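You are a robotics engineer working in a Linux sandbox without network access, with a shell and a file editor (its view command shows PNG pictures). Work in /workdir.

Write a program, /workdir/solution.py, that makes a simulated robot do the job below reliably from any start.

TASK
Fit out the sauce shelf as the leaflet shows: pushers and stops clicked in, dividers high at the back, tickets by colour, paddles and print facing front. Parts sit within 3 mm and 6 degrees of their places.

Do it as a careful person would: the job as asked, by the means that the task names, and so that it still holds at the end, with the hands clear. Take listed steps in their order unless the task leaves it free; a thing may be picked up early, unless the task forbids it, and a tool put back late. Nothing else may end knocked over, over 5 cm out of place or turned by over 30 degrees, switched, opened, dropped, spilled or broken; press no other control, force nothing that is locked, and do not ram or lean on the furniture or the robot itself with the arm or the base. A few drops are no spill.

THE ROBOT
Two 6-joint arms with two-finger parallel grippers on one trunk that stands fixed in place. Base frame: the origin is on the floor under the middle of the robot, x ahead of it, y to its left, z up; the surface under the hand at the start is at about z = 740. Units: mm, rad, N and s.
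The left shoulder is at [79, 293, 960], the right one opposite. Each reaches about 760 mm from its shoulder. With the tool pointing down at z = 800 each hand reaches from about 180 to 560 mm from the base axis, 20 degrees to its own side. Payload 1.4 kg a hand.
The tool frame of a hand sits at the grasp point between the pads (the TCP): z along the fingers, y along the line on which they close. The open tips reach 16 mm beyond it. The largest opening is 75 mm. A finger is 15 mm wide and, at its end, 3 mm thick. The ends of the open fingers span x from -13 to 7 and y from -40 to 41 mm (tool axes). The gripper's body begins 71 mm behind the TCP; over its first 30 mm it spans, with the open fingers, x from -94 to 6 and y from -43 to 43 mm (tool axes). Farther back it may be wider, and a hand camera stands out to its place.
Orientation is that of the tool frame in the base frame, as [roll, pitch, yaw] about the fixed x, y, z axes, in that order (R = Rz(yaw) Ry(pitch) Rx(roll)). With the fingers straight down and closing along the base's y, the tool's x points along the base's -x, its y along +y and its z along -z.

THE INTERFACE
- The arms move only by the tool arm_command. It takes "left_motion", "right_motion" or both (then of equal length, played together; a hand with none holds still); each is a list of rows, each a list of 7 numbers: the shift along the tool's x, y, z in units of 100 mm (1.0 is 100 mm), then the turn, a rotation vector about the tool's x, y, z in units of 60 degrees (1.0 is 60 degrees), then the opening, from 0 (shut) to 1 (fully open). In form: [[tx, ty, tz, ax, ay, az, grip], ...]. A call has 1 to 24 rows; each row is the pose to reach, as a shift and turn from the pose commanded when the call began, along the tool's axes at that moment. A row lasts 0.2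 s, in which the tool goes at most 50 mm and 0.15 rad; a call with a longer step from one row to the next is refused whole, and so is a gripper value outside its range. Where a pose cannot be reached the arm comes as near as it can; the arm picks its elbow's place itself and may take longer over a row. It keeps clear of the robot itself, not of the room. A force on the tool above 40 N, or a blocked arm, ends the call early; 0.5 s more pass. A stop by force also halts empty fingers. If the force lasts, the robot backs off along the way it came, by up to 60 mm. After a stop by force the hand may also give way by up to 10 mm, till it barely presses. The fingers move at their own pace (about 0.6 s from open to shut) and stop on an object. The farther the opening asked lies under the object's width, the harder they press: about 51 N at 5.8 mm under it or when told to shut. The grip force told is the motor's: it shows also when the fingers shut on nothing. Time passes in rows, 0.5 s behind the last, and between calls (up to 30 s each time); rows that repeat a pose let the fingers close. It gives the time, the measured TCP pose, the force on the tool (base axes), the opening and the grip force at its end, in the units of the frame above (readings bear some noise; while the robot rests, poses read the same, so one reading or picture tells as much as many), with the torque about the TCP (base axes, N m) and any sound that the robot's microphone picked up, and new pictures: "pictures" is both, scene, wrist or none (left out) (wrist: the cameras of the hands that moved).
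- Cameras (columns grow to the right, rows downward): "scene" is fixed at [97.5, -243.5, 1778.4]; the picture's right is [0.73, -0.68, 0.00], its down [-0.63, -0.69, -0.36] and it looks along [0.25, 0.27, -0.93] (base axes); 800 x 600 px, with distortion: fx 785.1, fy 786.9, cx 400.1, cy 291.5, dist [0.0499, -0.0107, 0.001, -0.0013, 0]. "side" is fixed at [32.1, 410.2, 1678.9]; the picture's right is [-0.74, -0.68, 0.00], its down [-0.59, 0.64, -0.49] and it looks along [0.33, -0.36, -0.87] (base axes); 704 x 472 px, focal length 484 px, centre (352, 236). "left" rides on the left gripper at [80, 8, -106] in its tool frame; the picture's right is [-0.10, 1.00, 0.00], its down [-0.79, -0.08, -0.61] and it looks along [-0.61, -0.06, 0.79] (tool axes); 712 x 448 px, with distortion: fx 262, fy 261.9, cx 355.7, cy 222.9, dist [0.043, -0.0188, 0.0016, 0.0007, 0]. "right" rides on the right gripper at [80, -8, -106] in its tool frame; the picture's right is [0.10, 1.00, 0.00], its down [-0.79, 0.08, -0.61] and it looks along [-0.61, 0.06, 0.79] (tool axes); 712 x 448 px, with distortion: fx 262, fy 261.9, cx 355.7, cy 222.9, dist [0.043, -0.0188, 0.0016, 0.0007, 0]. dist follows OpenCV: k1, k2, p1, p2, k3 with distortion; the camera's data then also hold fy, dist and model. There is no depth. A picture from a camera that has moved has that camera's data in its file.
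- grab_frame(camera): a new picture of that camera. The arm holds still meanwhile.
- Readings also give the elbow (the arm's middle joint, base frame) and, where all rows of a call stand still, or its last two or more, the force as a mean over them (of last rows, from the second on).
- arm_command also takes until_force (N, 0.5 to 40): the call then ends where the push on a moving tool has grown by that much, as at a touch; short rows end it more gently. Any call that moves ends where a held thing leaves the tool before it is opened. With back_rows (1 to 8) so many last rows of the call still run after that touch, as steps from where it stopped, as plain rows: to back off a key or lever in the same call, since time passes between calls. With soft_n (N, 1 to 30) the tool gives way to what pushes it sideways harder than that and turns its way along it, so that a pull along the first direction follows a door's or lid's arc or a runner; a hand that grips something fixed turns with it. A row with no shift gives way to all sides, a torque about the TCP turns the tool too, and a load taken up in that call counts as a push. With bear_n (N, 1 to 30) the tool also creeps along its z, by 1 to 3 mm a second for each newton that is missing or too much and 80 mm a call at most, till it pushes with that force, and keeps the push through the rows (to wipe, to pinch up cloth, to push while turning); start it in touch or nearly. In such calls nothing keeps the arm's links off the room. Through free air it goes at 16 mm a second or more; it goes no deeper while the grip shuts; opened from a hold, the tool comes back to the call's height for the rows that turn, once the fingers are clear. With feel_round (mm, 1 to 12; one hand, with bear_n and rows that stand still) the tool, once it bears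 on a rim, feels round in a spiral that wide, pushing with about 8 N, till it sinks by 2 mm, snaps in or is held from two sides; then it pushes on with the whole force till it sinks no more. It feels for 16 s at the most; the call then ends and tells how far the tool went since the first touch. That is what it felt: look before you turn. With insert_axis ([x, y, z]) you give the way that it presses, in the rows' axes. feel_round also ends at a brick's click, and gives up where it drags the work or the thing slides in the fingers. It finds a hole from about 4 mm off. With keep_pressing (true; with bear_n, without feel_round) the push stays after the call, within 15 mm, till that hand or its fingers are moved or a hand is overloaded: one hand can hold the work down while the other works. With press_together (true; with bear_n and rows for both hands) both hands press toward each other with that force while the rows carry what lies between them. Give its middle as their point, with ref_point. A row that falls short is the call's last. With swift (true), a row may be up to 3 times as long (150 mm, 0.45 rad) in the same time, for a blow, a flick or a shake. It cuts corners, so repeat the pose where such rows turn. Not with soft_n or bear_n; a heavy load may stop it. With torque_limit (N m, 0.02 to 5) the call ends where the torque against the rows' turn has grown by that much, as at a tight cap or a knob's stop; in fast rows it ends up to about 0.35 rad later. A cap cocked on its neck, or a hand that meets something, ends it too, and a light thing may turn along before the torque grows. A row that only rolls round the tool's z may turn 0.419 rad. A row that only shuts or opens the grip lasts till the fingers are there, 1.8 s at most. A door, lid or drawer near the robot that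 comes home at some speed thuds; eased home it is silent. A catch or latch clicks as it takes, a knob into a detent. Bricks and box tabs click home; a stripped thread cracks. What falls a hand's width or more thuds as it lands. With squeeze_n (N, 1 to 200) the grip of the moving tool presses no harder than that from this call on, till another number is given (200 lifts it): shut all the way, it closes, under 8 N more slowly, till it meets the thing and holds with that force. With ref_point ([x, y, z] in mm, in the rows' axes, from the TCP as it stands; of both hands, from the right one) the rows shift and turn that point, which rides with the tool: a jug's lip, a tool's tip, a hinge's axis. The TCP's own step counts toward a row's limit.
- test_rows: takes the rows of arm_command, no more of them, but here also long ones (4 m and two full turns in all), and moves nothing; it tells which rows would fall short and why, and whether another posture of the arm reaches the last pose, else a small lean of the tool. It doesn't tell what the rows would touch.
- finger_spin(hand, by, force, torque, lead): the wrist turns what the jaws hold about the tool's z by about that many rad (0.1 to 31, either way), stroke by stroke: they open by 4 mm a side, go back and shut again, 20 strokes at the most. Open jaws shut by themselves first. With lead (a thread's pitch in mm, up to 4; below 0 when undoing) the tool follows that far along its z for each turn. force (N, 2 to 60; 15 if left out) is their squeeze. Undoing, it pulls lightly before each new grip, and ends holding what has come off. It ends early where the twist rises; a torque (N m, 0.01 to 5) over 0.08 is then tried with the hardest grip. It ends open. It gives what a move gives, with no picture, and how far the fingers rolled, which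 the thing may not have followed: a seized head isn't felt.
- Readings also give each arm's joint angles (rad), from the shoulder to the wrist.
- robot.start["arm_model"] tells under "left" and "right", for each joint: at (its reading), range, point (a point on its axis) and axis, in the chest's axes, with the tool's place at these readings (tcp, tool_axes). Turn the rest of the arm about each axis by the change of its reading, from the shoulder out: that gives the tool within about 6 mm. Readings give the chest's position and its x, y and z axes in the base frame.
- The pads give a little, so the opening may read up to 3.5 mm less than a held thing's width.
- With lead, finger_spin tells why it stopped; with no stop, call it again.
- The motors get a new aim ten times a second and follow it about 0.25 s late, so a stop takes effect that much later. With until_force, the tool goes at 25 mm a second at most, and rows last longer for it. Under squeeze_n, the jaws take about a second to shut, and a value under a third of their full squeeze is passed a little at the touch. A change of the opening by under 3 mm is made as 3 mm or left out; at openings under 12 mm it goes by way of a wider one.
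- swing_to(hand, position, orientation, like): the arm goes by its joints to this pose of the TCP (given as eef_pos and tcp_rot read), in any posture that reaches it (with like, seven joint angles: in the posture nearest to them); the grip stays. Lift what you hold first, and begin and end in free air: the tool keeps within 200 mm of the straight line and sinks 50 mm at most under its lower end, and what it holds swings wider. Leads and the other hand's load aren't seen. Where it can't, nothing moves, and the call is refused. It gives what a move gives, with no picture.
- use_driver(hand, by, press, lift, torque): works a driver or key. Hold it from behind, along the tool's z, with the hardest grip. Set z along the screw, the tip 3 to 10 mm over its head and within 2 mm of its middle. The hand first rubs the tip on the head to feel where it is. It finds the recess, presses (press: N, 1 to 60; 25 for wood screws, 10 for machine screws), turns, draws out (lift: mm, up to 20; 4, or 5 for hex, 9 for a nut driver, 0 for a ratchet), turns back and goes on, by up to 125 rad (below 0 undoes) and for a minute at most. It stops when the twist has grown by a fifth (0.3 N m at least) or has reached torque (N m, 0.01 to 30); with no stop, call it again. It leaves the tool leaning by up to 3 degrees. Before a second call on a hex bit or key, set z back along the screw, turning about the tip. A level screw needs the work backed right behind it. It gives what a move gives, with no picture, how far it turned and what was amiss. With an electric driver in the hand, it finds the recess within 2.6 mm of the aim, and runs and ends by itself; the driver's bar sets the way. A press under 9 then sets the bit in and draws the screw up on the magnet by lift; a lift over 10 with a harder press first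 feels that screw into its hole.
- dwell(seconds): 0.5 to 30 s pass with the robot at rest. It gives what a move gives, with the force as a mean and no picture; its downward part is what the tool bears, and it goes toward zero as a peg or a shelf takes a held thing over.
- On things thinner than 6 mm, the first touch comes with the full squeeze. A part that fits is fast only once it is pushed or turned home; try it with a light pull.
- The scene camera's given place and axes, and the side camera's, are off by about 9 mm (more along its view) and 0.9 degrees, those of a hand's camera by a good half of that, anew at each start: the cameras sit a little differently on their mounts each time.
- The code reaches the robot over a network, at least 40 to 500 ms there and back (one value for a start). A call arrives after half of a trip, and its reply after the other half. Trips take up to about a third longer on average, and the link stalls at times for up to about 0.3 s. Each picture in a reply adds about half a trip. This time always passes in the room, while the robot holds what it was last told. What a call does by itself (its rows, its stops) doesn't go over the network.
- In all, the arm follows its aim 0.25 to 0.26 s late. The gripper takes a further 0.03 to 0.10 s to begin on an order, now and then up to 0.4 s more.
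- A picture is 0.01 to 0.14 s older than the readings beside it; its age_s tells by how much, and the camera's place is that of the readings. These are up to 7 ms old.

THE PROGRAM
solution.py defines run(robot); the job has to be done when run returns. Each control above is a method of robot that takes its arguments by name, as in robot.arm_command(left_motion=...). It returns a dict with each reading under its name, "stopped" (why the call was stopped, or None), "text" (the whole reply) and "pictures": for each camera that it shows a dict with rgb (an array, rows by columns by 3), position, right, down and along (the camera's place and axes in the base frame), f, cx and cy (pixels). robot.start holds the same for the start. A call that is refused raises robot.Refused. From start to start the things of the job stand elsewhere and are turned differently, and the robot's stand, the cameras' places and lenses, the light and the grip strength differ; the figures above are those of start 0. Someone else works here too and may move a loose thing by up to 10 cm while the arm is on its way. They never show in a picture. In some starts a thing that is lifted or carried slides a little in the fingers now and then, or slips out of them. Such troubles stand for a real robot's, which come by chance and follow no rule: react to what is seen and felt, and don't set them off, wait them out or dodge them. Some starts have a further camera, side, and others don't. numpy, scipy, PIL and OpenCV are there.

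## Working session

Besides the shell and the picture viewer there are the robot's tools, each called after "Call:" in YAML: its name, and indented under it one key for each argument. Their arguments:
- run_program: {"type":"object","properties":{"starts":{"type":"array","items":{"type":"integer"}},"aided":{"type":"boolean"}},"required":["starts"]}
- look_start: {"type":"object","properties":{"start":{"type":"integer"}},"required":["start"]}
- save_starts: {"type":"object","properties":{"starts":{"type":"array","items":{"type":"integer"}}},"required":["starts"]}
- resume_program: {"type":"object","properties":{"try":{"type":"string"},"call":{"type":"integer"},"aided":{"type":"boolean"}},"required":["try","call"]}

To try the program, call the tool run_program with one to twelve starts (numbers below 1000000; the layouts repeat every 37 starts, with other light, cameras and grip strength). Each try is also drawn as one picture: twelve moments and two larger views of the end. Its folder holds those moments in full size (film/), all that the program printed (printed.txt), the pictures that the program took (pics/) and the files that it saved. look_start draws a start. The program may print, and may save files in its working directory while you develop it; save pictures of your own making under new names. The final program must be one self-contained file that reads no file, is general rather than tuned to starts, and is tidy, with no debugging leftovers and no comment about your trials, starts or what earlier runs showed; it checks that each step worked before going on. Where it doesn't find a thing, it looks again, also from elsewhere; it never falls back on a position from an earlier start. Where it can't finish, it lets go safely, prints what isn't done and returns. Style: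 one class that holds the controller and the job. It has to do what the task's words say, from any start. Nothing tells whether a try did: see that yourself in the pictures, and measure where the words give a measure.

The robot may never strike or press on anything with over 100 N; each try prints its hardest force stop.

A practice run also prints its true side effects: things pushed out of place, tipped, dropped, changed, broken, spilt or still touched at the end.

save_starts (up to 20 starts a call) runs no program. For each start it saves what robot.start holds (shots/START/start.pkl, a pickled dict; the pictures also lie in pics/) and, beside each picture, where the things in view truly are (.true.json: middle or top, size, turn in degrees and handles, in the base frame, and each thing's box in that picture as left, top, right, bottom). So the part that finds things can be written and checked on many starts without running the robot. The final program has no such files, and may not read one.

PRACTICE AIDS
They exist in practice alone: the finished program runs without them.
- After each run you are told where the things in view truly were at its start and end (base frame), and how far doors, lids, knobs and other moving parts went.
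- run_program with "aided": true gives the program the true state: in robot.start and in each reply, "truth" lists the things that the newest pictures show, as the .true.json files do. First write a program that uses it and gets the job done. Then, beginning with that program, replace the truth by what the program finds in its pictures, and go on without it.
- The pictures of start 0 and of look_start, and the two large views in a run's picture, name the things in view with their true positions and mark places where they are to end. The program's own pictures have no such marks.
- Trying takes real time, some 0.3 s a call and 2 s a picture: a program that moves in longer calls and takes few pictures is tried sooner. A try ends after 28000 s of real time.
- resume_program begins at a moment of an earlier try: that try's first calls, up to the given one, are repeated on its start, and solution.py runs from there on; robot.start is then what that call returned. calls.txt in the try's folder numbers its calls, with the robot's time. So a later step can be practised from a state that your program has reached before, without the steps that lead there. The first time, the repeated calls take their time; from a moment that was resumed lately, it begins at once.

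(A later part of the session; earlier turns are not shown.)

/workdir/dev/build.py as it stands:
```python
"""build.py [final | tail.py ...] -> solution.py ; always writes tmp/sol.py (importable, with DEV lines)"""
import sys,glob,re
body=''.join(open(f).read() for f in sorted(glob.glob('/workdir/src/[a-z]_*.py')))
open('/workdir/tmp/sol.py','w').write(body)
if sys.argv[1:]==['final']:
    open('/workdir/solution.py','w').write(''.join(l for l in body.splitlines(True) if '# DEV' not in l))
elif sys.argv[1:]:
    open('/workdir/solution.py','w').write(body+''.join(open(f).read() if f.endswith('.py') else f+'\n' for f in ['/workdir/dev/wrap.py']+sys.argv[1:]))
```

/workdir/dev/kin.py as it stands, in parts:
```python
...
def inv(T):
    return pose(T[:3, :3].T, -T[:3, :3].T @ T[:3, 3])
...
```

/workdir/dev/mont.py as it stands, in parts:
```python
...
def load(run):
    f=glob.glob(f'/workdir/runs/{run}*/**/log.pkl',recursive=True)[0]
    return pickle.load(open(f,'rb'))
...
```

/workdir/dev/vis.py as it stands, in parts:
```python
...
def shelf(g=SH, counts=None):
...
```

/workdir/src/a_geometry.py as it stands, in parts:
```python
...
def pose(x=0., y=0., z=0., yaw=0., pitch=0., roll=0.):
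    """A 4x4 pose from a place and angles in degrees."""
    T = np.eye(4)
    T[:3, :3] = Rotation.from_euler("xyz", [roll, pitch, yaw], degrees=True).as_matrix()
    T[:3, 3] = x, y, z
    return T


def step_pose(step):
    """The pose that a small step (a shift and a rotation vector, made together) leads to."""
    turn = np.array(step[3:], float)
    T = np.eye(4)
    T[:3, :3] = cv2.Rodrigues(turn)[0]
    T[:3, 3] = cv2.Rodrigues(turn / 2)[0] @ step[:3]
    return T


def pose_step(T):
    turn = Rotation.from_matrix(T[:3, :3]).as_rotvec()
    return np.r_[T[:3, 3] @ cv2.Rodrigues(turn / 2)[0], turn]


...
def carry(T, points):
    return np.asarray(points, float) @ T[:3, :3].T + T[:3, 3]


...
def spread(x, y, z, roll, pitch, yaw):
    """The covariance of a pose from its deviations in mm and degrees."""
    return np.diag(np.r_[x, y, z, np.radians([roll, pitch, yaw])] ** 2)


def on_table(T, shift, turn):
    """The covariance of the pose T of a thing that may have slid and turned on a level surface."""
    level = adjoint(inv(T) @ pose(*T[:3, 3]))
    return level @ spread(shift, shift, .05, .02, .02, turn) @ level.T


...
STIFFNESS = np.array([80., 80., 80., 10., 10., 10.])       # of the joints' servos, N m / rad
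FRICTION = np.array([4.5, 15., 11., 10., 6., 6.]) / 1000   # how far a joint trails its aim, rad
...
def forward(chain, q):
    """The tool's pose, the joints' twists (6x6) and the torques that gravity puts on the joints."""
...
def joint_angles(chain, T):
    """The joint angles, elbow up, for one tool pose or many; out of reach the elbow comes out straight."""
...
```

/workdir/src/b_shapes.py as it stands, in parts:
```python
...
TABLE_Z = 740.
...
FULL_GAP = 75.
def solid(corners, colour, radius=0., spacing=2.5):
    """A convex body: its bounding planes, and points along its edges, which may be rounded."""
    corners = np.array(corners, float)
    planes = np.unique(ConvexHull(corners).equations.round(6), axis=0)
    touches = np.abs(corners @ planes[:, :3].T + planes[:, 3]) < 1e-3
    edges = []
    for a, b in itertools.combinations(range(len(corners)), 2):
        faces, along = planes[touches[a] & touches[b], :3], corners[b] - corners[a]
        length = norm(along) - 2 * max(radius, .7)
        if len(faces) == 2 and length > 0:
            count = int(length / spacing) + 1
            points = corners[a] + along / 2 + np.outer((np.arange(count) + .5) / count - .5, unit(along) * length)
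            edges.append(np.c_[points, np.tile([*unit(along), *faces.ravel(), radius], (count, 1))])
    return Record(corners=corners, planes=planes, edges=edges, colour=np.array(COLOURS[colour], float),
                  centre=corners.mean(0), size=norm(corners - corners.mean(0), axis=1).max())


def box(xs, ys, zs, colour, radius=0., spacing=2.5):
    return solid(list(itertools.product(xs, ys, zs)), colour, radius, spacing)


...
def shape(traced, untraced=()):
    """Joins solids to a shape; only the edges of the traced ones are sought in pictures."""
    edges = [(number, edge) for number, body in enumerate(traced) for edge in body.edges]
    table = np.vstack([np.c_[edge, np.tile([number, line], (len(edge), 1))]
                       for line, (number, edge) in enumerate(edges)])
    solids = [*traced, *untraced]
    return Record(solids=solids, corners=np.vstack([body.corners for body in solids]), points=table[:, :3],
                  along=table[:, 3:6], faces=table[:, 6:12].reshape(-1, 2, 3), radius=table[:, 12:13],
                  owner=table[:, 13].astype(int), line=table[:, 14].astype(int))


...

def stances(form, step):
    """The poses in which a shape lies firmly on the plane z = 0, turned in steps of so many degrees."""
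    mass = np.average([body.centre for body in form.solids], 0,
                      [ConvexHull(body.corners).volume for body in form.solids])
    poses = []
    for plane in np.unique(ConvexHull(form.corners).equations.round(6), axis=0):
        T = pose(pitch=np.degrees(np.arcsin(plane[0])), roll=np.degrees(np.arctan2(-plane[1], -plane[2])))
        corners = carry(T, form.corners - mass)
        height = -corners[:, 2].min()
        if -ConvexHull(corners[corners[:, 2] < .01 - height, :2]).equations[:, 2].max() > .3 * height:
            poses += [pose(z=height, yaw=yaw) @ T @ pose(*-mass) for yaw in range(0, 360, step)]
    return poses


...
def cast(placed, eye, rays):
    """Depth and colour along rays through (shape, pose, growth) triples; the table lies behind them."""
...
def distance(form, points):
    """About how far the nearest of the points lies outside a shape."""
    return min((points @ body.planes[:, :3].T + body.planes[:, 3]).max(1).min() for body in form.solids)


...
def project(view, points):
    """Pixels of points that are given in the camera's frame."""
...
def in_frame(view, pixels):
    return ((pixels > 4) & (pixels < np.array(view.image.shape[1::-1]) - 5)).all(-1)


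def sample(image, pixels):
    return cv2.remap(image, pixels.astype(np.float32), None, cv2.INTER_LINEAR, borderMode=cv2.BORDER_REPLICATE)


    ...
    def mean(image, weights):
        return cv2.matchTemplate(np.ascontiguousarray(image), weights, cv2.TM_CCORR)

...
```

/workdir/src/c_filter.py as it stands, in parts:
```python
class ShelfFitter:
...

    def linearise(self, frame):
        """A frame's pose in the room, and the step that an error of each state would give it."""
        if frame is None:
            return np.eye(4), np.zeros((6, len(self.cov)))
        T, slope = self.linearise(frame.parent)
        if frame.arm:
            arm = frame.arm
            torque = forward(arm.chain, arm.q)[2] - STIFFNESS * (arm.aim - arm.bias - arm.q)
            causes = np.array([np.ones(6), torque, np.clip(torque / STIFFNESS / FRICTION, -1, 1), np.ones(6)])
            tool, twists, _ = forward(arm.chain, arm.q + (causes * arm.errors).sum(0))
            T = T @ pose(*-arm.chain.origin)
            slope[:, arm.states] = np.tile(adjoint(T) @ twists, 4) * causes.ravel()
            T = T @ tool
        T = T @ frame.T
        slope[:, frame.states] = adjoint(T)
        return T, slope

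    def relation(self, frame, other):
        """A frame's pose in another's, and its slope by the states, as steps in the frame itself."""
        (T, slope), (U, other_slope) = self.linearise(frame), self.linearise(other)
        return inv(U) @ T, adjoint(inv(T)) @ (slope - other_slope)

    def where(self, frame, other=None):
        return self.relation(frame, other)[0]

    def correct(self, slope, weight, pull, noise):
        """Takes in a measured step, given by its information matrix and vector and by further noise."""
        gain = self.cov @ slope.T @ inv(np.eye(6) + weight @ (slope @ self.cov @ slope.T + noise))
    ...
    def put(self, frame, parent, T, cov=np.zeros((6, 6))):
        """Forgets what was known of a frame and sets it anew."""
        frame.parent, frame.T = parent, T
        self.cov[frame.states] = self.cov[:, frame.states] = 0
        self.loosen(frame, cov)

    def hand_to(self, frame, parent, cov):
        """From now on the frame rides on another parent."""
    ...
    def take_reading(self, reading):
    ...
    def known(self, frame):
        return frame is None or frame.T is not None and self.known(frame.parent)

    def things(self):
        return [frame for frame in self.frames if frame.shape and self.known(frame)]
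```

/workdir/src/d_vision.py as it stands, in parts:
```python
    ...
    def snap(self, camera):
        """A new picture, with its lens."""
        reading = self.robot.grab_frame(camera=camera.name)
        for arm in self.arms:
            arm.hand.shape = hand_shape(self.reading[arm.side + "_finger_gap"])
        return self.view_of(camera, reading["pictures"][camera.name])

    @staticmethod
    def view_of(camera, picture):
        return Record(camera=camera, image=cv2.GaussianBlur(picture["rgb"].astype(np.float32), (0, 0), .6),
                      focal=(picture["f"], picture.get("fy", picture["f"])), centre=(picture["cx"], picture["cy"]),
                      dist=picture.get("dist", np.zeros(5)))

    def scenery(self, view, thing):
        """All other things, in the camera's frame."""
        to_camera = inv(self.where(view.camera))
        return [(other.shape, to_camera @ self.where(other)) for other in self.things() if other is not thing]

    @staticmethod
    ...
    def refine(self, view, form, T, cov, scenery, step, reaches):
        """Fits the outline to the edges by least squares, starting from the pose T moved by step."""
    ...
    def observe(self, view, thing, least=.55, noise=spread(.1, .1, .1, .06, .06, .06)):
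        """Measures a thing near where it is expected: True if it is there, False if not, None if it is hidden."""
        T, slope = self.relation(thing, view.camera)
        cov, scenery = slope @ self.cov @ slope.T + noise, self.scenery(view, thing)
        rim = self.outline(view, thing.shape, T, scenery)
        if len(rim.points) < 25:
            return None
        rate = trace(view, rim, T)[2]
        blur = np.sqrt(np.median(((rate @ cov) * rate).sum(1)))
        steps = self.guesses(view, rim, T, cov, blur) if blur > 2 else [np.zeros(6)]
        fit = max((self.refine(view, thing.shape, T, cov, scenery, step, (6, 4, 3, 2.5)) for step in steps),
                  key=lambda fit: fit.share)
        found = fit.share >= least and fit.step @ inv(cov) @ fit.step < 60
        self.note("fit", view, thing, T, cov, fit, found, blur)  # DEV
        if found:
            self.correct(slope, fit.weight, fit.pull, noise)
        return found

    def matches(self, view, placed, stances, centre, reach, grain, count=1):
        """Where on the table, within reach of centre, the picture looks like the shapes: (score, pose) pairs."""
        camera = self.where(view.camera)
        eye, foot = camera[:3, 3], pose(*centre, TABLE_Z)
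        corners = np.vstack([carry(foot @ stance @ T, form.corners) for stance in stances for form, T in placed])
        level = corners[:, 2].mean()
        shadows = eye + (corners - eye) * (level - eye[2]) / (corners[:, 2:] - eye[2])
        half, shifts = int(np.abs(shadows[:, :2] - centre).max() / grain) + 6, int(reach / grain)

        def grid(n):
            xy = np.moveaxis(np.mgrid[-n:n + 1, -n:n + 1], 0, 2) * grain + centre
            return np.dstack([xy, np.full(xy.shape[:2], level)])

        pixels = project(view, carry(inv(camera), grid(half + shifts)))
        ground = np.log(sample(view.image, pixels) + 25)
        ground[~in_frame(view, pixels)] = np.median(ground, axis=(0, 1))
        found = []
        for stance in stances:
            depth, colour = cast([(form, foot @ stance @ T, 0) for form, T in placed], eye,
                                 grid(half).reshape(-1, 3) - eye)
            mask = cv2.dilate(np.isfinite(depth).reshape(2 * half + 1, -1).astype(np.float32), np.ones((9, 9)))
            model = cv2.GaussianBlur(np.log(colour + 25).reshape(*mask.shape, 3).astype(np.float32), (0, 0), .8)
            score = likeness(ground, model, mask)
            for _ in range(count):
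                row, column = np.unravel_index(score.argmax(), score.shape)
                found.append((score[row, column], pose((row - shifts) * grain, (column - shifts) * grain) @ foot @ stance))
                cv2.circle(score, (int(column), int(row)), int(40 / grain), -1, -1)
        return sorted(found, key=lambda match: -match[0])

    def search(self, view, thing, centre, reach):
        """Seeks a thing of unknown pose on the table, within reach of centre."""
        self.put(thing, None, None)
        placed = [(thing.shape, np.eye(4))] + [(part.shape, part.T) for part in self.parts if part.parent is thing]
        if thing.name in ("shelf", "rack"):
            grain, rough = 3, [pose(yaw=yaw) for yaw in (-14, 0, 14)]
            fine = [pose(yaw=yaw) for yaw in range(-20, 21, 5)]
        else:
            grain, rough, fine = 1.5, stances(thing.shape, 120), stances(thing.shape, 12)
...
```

View /workdir/tmp/a.png

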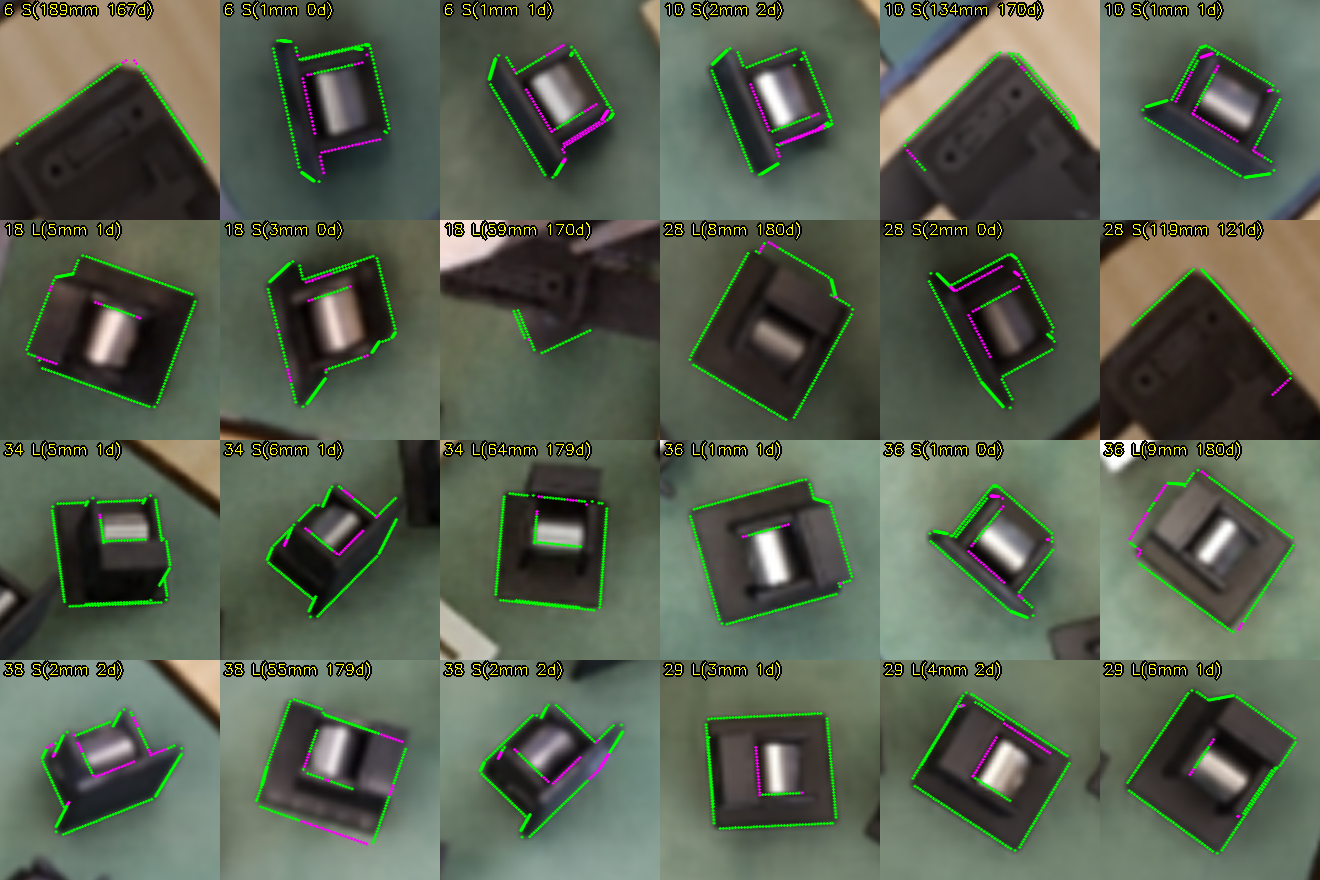

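```bash
cd /workdir && python - <<'EOF'
s=open('src/d_vision.py').read()
s=s[:s.index('    def search(self')]
s=s.replace('''    @staticmethod
    def view_of(camera, picture):
        return Record(camera=camera, image=''','''    def view_of(self, camera, picture):
        return Record(camera=camera, T=self.where(camera),
                      hands=[(arm.hand.shape, self.where(arm.hand, camera)) for arm in self.arms],
                      image=''')
s=s.replace('''        to_camera = inv(self.where(view.camera))
        return [(other.shape, to_camera @ self.where(other)) for other in self.things() if other is not thing]
''','''        return [hand for hand in view.hands if not thing.arm] + [
            (other.shape, inv(view.T) @ self.where(other)) for other in self.things() if other is not thing]
''')
s=s.replace('''            self.correct(slope, fit.weight, fit.pull, noise)
        return found
''','''            self.correct(slope, fit.weight, fit.pull, noise)
            view.T = self.where(view.camera)
            view.hands = [(arm.hand.shape, self.where(arm.hand, view.camera)) for arm in self.arms]
        return found
''')
s=s.replace('''        camera = self.where(view.camera)
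        eye, foot = camera[:3, 3], pose(*centre, TABLE_Z)
''','''        eye, foot = view.T[:3, 3], pose(*centre, TABLE_Z)
''')
s=s.replace('''        pixels = project(view, carry(inv(camera), grid(half + shifts)))
        ground = np.log(sample(view.image, pixels) + 25)
        ground[~in_frame(view, pixels)] = np.median(ground, axis=(0, 1))
''','''        rays = carry(inv(view.T), grid(half + shifts))
        pixels = project(view, rays)
        seen = in_frame(view, pixels)
        seen[seen] = cast([(*hand, 4) for hand in view.hands], np.zeros(3), rays[seen])[0] > 1
        if not seen.any():
            return []
        ground = np.log(sample(view.image, pixels) + 25)
        ground[~seen] = np.median(ground[seen], axis=0)
''')
s+='''    def search(self, views, thing, centre, reach):
        """Seeks a thing of unknown pose on the table, within reach of centre; all the views have to agree."""
        self.put(thing, None, None)
        placed = [(thing.shape, np.eye(4))] + [(part.shape, part.T) for part in self.parts if part.parent is thing]
        if thing.name in ("shelf", "rack"):
            grain, rough = 3, [pose(yaw=yaw) for yaw in (-14, 0, 14)]
            fine = [pose(yaw=yaw) for yaw in range(-20, 21, 5)]
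        else:
            grain, rough, fine = 2, stances(thing.shape, 120), stances(thing.shape, 15)
        tried, best = [], (0, None)
        for view in views:
            for _, guess in distinct(self.matches(view, placed, rough, np.array(centre), reach, 4, 6), thing, 35, 4)[:8]:
                middle = carry(guess, thing.shape.middle)
                if best[0] > 1.1 or len(tried) > 3 * len(views) or any(
                        distance(other.shape, carry(inv(self.where(other)), [middle])) < 12 for other in self.things()):
                    continue
                tried.append(middle)
                for score, T in distinct(self.matches(view, placed, fine, middle[:2], 24, grain), thing, 35, .35)[:8]:
                    if score > .4:
                        share = self.agreement(views, thing, T)
                        self.note("try", thing, T, score, share)  # DEV
                        if share > .65 and share + score / 2 > best[0]:
                            best = share + score / 2, T
        if best[0]:
            self.put(thing, None, best[1], on_table(best[1], 5, 7))
        return bool(best[0])

    def agreement(self, views, thing, T):
        """The share of a thing's outline that the views show, if it stands at about T."""
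        cov = on_table(T, 4, 6) + spread(2, 2, 2, .5, .5, .5)
        fits = [self.refine(view, thing.shape, inv(view.T) @ T, cov, self.scenery(view, thing), np.zeros(6),
                            (8, 5, 3, 2.5)) for view in views]
        shares = [fit.share for fit in fits if fit.count > 60]
        return np.mean(shares) if len(shares) >= min(2, len(views)) else 0.

    def look(self, arm, *things):
        """Takes a picture from the hand and measures the things in it."""
        view = self.snap(arm.camera)
        view.found = [self.observe(view, thing) for thing in things]
        return view

'''
open('src/d_vision.py','w').write(s)
s=open('src/b_shapes.py').read()
s=s.replace('''    solids = [*traced, *untraced]
    return Record(solids=solids, corners=''','''    solids = [*traced, *untraced]
    middle = np.average([body.centre for body in solids], 0, [body.volume for body in solids])
    return Record(solids=solids, middle=middle, corners=''')
s=s.replace('''    planes = np.unique(ConvexHull(corners).equations.round(6), axis=0)
''','''    hull = ConvexHull(corners)
    planes = np.unique(hull.equations.round(6), axis=0)
''').replace("centre=corners.mean(0), size","volume=hull.volume, centre=corners.mean(0), size")
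s=s.replace('''    mass = np.average([body.centre for body in form.solids], 0,
                      [ConvexHull(body.corners).volume for body in form.solids])
''','').replace("form.corners - mass","form.corners - form.middle").replace("pose(*-mass)","pose(*-form.middle)")
s+='''
def distinct(matches, thing, shift, turn):
    """Drops each (score, pose) that lies within shift and turn of a better one."""
    kept = []
    for score, T in matches:
        if all(norm(carry(T - U, thing.shape.middle)) > shift or norm(pose_step(inv(U) @ T)[3:]) > turn
               for _, U in kept):
            kept.append((score, T))
        if len(kept) == 8:
            break
    return kept

'''
open('src/b_shapes.py','w').write(s)
s=open('src/c_filter.py').read()
s=s.replace("if frame.shape and self.known(frame)]","if frame.shape and not frame.arm and self.known(frame)]")
s=s.replace('''    def where(self, frame, other=None):
        return self.relation(frame, other)[0]
''','''    def where(self, frame, other=None):
        if other is None and not frame.arm:
            return self.where(frame.parent) @ frame.T if frame.parent else frame.T
        return self.relation(frame, other)[0]
''')
open('src/c_filter.py','w').write(s)
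EOF
cat > src/e_motion.py <<'EOF'
    # ------------------------------------------------------------ moving

    def play(self, arm, aims, **options):
        """Runs the arm through joint aims, a row each.  False if it was stopped or fell short."""
        poses, last = [forward(arm.chain, arm.aim)[0]], arm.aim
        for aim in aims:
            step = inv(poses[-1]) @ forward(arm.chain, aim)[0]
            rows = int(max(norm(step[:3, 3]) / 42, norm(pose_step(step)[3:]) / .135)) + 1
            poses += [forward(arm.chain, q)[0] for q in np.linspace(last, aim, rows + 1)[1:]]
            last = aim
        arm.aim = last
        for first in range(0, len(poses) - 1, 24):
            steps = [inv(poses[first]) @ T for T in poses[first + 1:first + 25]]
            rows = [np.r_[T[:3, 3] / 100, pose_step(T)[3:] / np.radians(60), arm.gap / FULL_GAP].tolist() for T in steps]
            self.take_reading(self.robot.arm_command(**{arm.side + "_motion": rows}, **options))
            if self.reading["stopped"] or "out of reach" in self.reading["text"]:
                self.note("stopped", self.reading["text"][:400])  # DEV
                self.take_reading(self.robot.swing_to(      # an absolute order: the arm's aim is known again
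                    hand=arm.side, position=self.reading[arm.side + "_eef_pos"],
                    orientation=self.reading[arm.side + "_tcp_rot"], like=self.reading[arm.side + "_joint angles"]))
                arm.aim = arm.q
                return False
        return True

    def angles_for(self, arm, T):
        """The joint readings at which the hand truly has the pose T."""
        q = joint_angles(arm.chain, pose(*arm.chain.origin) @ inv(arm.base.T) @ T)
        q = q - (self.causes(arm, q, 0) * arm.errors).sum(0)
        return np.clip(q, arm.chain.low + .06, arm.chain.high - .06)

    def follow(self, arm, path):
        """Moves through joint angles, aiming beyond them by what friction holds back, and learns how much that is."""
        steps = np.diff([arm.q, *path], axis=0)
        heading = np.tanh(steps / .0007)
        if not self.play(arm, path + arm.bias + arm.band * heading):
            return False
        miss = np.clip(path[-1] - arm.q, -.015, .015) * np.abs(heading[-1])
        arm.bias = np.clip(arm.bias + .7 * miss, -.04, .04)
        if len(path) == 1:
            arm.band = np.clip(arm.band + .2 * miss * heading[-1], .4 * FRICTION, 1.8 * FRICTION)
        return True

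    def glide(self, arm, T, pace=25.):
        """Moves the hand along a straight line, by about pace mm a row."""
        start = self.where(arm.hand)
        turn, shift = pose_step(inv(start) @ T)[3:], T[:3, 3] - start[:3, 3]
        rows = int(max(norm(shift), 220 * norm(turn)) / pace) + 1
        return self.follow(arm, np.array([
            self.angles_for(arm, pose(*shift * part) @ start @ step_pose(np.r_[0, 0, 0, turn * part]))
            for part in np.linspace(0, 1, rows + 1)[1:]]))

    def settle(self, arm, T, tolerance=1., pace=12., points=((0, 0, 0),)):
        """Glides to T and corrects until the points of the hand are within tolerance of their places."""
        for _ in range(6):
            if not self.glide(arm, T, pace):
                return False
            miss = carry(T - self.where(arm.hand), points)
            self.note("settle", miss[0], (self.angles_for(arm, T) - arm.q) * 1000, arm.bias * 1000, arm.band * 1000)  # DEV
            if norm(miss * (1, 1, .5), axis=1).max() < tolerance:
                break
        return True

    def lowest(self, arm):
        """The corners of the hand, its camera and its load, in the tool frame."""
        corners = [arm.hand.shape.corners, carry(pose(*arm.camera.T[:3, 3]), CAMERA.corners)]
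        return np.vstack(corners + ([carry(arm.load.T, arm.load.shape.corners)] if arm.load else []))

    def raised(self, arm, T, height):
        """T, lifted so that no part of the hand or its load is lower than height above the table."""
        return pose(z=max(0, TABLE_Z + height - carry(T, self.lowest(arm))[:, 2].min())) @ T

    def travel(self, arm, T):
        """Goes up, across above everything, and down to T."""
        height = 150 if arm is self.left else 95
        start, end = self.raised(arm, self.where(arm.hand), height), self.raised(arm, T, height)
        if start[2, 3] > self.where(arm.hand)[2, 3] + 5 and not self.glide(arm, start):
            return False
        goal = self.angles_for(arm, end)
        path = np.linspace(arm.q, goal, int(np.abs(goal - arm.q).max() / .08) + 2)[1:]
        path = [self.angles_for(arm, self.raised(arm, self.hand_at(arm, q), height)) for q in path[:-1]] + [goal]
        return self.follow(arm, np.array(path)) and (end[2, 3] < T[2, 3] + 1 or self.glide(arm, T))

    def hand_at(self, arm, q):
        """The hand's true pose at the joint readings q."""
        return arm.base.T @ pose(*-arm.chain.origin) @ forward(arm.chain, q + (self.causes(arm, q, 0) * arm.errors).sum(0))[0]

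    def open_to(self, arm, gap):
        arm.gap = float(np.clip(gap, 0, FULL_GAP))
        self.play(arm, [arm.aim] * 2)

    def park(self, arm):
        spot = tool_pose(230, arm.sense * 500, TABLE_Z + 220, yaw=arm.sense * 30)
        if norm((self.where(arm.hand) - spot)[:3, 3]) > 60:
            self.travel(arm, spot)

    def engage(self, arm):
        """Gives an arm the room to work."""
        self.park(self.left if arm is self.right else self.right)

    def lean(self, arm, q, force, point):
        """The aim at which the arm, held at q, pushes with a force at a point of the room."""
        twists = forward(arm.chain, q)[1]
        return q + arm.bias + twists.T @ np.r_[force, np.cross(point, force)] / 1000 / STIFFNESS

EOF
python - <<'EOF'
s=open('/workdir/src/c_filter.py').read()
s=s.replace('''            torque = forward(arm.chain, arm.q)[2] - STIFFNESS * (arm.aim - arm.bias - arm.q)
            causes = np.array([np.ones(6), torque, np.clip(torque / STIFFNESS / FRICTION, -1, 1), np.ones(6)])
''','''            causes = self.causes(arm, arm.q, arm.aim - arm.bias - arm.q)
''')
s=s.replace('''    def linearise(self''','''    @staticmethod
    def causes(arm, q, lead):
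        """What each of a joint's four errors is multiplied by, at q with the aim ahead of it by lead."""
        torque = forward(arm.chain, q)[2] - STIFFNESS * lead
        return np.array([np.ones(6), torque, np.clip(torque / STIFFNESS / FRICTION, -1, 1), np.ones(6)])

    def linearise(self''')
open('/workdir/src/c_filter.py','w').write(s)
s=open('/workdir/src/a_geometry.py').read()
s=s.replace('''def step_pose(step)''','''def tool_pose(x, y, z, yaw=0., pitch=0.):
    """A hand that points down and, by pitch, ahead; its camera is behind it."""
    return pose(x, y, z, yaw, 180 - pitch)


def step_pose(step)''')
open('/workdir/src/a_geometry.py','w').write(s)
s=open('/workdir/src/b_shapes.py').read()
s=s.replace('''def stances(form''','''CAMERA = shape([box((-18, 22), (-22, 22), (-25, 15), "black", 0, 10)])
ROBOT_STAND = shape([box((-100, 175), (-445, 445), (0, 850), "black", 0, 20)])


def stances(form''')
open('/workdir/src/b_shapes.py','w').write(s)
EOF
cat > src/h_job.py <<'EOF'
    # ------------------------------------------------------------ the job

    def survey(self):
        """Finds the shelf and the racks, and calibrates each arm on the shelf."""
        for arm in self.arms:
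            self.park(arm)
        view = self.snap(self.cameras["scene"])
        for thing in (self.shelf, self.small_rack, self.long_rack):
            if self.search([view], thing, (470, 0), 500):
                self.observe(view, thing)
        for arm in self.arms:
            self.calibrate(arm)

    def calibrate(self, arm):
        self.engage(arm)
        rack = self.long_rack if arm is self.left else self.small_rack
        x, y = self.shelf.T[:2, 3]
        for number, (back, aside, up, yaw, pitch, gap) in enumerate((
                (70, 60, 170, 0, 10, 75), (20, 110, 130, 65, 15, 35), (130, 40, 110, -15, 0, 8), (40, 60, 120, 5, 32, 55))):
            arm.gap = gap
            self.travel(arm, tool_pose(x - back, y + arm.sense * aside, TABLE_Z + up, -arm.sense * yaw, pitch))
            view = self.look(arm, arm.hand)
            if number == 0:
                self.observe(view, self.shelf, noise=spread(3, 3, 3, 1, 1, 1))
            for thing in (self.shelf, rack):
                self.observe(view, thing)

    def views_round(self, arm, centre):
        self.engage(arm)
        arm.gap, views = 0., []
        heading = np.degrees(np.arctan2(*(centre - arm.chain.origin[:2])[::-1]))
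        for yaw in (-55, 55):
            self.travel(arm, pose(*centre, yaw=heading + yaw) @ tool_pose(-50, 0, TABLE_Z + 150, 0, 0))
            views.append(self.look(arm, self.shelf, self.small_rack))
        return views

EOF
cat > dev/wrap.py <<'EOF'


# ======================================================= dev wrapper
import pickle, time, traceback, os
np.set_printoptions(precision=2, suppress=True, linewidth=200)
def deg(v): return np.r_[v[:3], np.degrees(v[3:])]
class Spy:
    def __init__(s, robot): s.robot = robot; s.start = robot.start; s.Refused = robot.Refused; s.n = 0; s.last = robot.start; s.rt = 0
    def __getattr__(s, k):
        def call(**kw):
            s.n += 1; t = time.time(); s.last = getattr(s.robot, k)(**kw); s.rt += time.time() - t; return s.last
        return call
class Dev(ShelfFitter):
    log = []; lines = []; marks = []
    def say(s, *a): s.lines.append('[%d] ' % s.robot.n + ' '.join(('%.2f' % x if isinstance(x, float) else str(x)) for x in a))
    def label(s, t): return t.name + str([f is t for f in s.frames if f.name == t.name].index(True))
    def state(s):
        d = {k: v for k, v in s.__dict__.items() if k != 'robot'}; d['reading'] = {k: v for k, v in s.reading.items() if k != 'pictures'}
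        forms = [f.shape for f in s.frames]
        for f in s.frames: f.shape = None
        b = pickle.dumps(d)
        for f, x in zip(s.frames, forms): f.shape = x
        return b
    def snap(s, camera):
        v = super().snap(camera); v.n = s.robot.n; p = s.robot.last['pictures'][camera.name]
        import zlib
        s.log.append(('snap', v.n, camera.name, {k: x for k, x in p.items() if k != 'rgb'}, zlib.compress(s.state(), 1))); return v
    def note(s, kind, *a):
        if kind == 'fit':
            view, thing, T, cov, fit, found, blur = a
            s.say('  fit', s.label(thing), 'OK ' if found else 'BAD', 'sh %.2f n %d blur %.1f chi %.0f' % (fit.share, fit.count, blur, fit.step @ inv(cov) @ fit.step), deg(fit.step))
            if fit.count: s.log.append(('fit', view.n, s.label(thing), T @ step_pose(fit.step), fit.rim.points.astype(np.float32), fit.good, found))
        elif kind == 'try': s.say('   try', s.label(a[0]), a[1][:3, 3], a[1][2, :3], float(a[2]), float(a[3]))
        elif kind == 'mark':
            s.say('MARK', *a); s.marks.append((s.robot.n, a, s.state()))
        else: s.say(kind, *a)
def restore(F, b):
    forms = [f.shape for f in F.frames]; F.__dict__.update(pickle.loads(b))
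    for f, x in zip(F.frames, forms): f.shape = x
RESUME = None
def run(robot):
    t0 = time.time(); spy = Spy(robot)
    if RESUME:
        import base64, zlib
        start, n, b = pickle.loads(zlib.decompress(base64.b64decode(RESUME))); now = spy.start; spy.start = start
        F = Dev(spy); restore(F, b); spy.n = n
    else: F = Dev(spy)
    try: main(F)
    except Exception: F.say(traceback.format_exc()); print(traceback.format_exc()[-1500:])
    print('calls', spy.n, 'robot t', F.reading['t'], 'real %.0f in calls %.0f' % (time.time() - t0, spy.rt))
    st = dict(spy.start); st['pictures'] = {c: {k: x for k, x in p.items() if k != 'rgb'} for c, p in st['pictures'].items()}
    pickle.dump(dict(start=st, log=F.log, marks=F.marks), open('log.pkl', 'wb')); open('log.txt', 'w').write('\n'.join(F.lines) + '\n')
EOF
cat > dev/x1.py <<'EOF'
def main(F):
    F.survey(); F.note('mark', 'surveyed')
    c = carry(F.small_rack.T, [-180, 0, 0])[:2]
    views = F.views_round(F.right, c)
    for p in F.pushers:
        if F.search(views, p, c, 260): F.observe(views[-1], p); print(carry(p.T, [-2.5, 0, 29]), Rotation.from_matrix(p.T[:3, :3]).as_euler('xyz', degrees=True))
    for t in (F.shelf, F.small_rack, F.long_rack): print(t.T[:3, 3], deg(pose_step(t.T))[3:])
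    F.note('mark', 'pushers')
    arm = F.right; part = F.stops[0]; G = pose(0, 0, 42) @ tool_pose(0, 0, 0, 0, 15) @ pose(3, 0, -3)
    arm.gap = 75; F.travel(arm, pose(z=45) @ F.where(part) @ G); F.look(arm, F.small_rack, *F.stops, *F.tickets)
    F.settle(arm, pose(z=28) @ F.where(part) @ G); F.look(arm, F.small_rack, part)
    F.settle(arm, F.where(part) @ G, .5); F.look(arm, arm.hand, F.small_rack, part); F.settle(arm, F.where(part) @ G, .5)
    F.open_to(arm, 0); print('gap', F.reading['right_finger_gap'], F.reading['right_gripper_force'])
    F.hand_to(part, arm.hand, spread(1, 1, 1, 2, 2, 2)); arm.load = part; print(deg(pose_step(G @ part.T)))
    F.glide(arm, pose(z=70) @ F.where(arm.hand), 6); F.look(arm, F.small_rack, part); print(deg(pose_step(G @ part.T)))
    goal = lambda h: pose(z=h) @ F.shelf.T @ pose(-79, -88, 20) @ inv(part.T)
    F.travel(arm, goal(25)); F.look(arm, F.shelf, part); print(deg(pose_step(G @ part.T)))
    F.settle(arm, goal(5), .4, points=[part.T[:3, 3]]); F.look(arm, F.shelf, part); print(deg(pose_step(G @ part.T)))
    F.settle(arm, goal(3), .4, points=[part.T[:3, 3]]); F.note('mark', 'above')
EOF
python dev/build.py dev/x1.py
```

```text
(no output)
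```

Call:
run_program:
  starts: [0]

```text
start 0: the program ran to its end; ended at 105 s after 64 calls; force stops 0; side effects: lanes stop is still touched; picture: runs/010_start0/film.png
truly, at the start (base frame, mm): lane divider middle [400.0, 281.0, 775.0], turned -90.0 degrees; lane divider middle [400.0, 323.0, 775.0], turned -90.0 degrees; lane divider middle [400.0, 365.0, 775.0], turned -90.0 degrees; lane divider middle [400.0, 407.0, 775.0], turned -90.0 degrees; marinara ticket middle [465.0, -283.0, 758.0], turned -90.0 degrees; pesto ticket middle [525.0, -283.0, 758.0], turned -90.0 degrees; alfredo ticket middle [405.0, -283.0, 758.0], turned -90.0 degrees; header sign middle [400.0, 453.0, 800.0], turned 0.0 degrees; pusher middle [302.0, -149.0, 769.0], turned -97.0 degrees; front stop middle [405.0, -187.0, 766.0], turned -90.0 degrees; pusher middle [259.0, -238.0, 769.0], turned -63.0 degrees; front stop middle [465.0, -187.0, 766.0], turned -90.0 degrees; pusher middle [307.0, -332.0, 759.0], turned -147.0 degrees; front stop middle [525.0, -187.0, 766.0], turned -90.0 degrees; sauce shelf middle [410.0, 60.0, 752.0], turned -90.0 degrees; punch carrier middle [445.0, -685.0, 751.0], turned -90.0 degrees
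truly, at the end (base frame, mm): lane divider middle [400.0, 281.0, 775.0], turned -90.0 degrees; lane divider middle [400.0, 323.0, 775.0], turned -90.0 degrees; lane divider middle [400.0, 365.0, 775.0], turned -90.0 degrees; lane divider middle [400.0, 407.0, 775.0], turned -90.0 degrees; marinara ticket middle [465.0, -283.0, 758.0], turned -90.0 degrees; pesto ticket middle [525.0, -283.0, 758.0], turned -90.0 degrees; alfredo ticket middle [405.0, -283.0, 758.0], turned -90.0 degrees; header sign middle [400.0, 453.0, 800.0], turned 0.0 degrees; pusher middle [302.0, -149.0, 769.0], turned -97.0 degrees; front stop middle [331.0, -28.0, 790.0], turned -90.0 degrees; pusher middle [259.0, -238.0, 769.0], turned -63.0 degrees; front stop middle [465.0, -187.0, 766.0], turned -90.0 degrees; pusher middle [307.0, -332.0, 759.0], turned -147.0 degrees; front stop middle [525.0, -187.0, 766.0], turned -90.0 degrees; sauce shelf middle [410.0, 60.0, 752.0], turned -90.0 degrees; sealed dip cup middle [285.0, 598.0, 760.0], turned -90.0 degrees
[ 253.17 -231.88  769.  ] [-0.    0.   27.29]
[ 300.97 -324.75  759.5 ] [-119.   -90.    62.4]
[403.49  68.56 740.04] [-0.03 -0.02  0.46]
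[ 461.45 -226.34  739.95] [0.   0.01 0.  ]
[391.84 378.   740.01] [-0.02  0.    0.53]
gap 59.2 51.4
[ 0.07  1.04 -0.49 -0.1  -0.19  0.07]
[ 0.19  0.13 -0.17  0.25 -0.71  0.47]
[ 0.14  0.12 -0.21  0.18 -0.5   0.44]
[ 0.11  0.12 -0.24  0.16 -0.39  0.46]
calls 64 robot t 105.2 real 87 in calls 66
```

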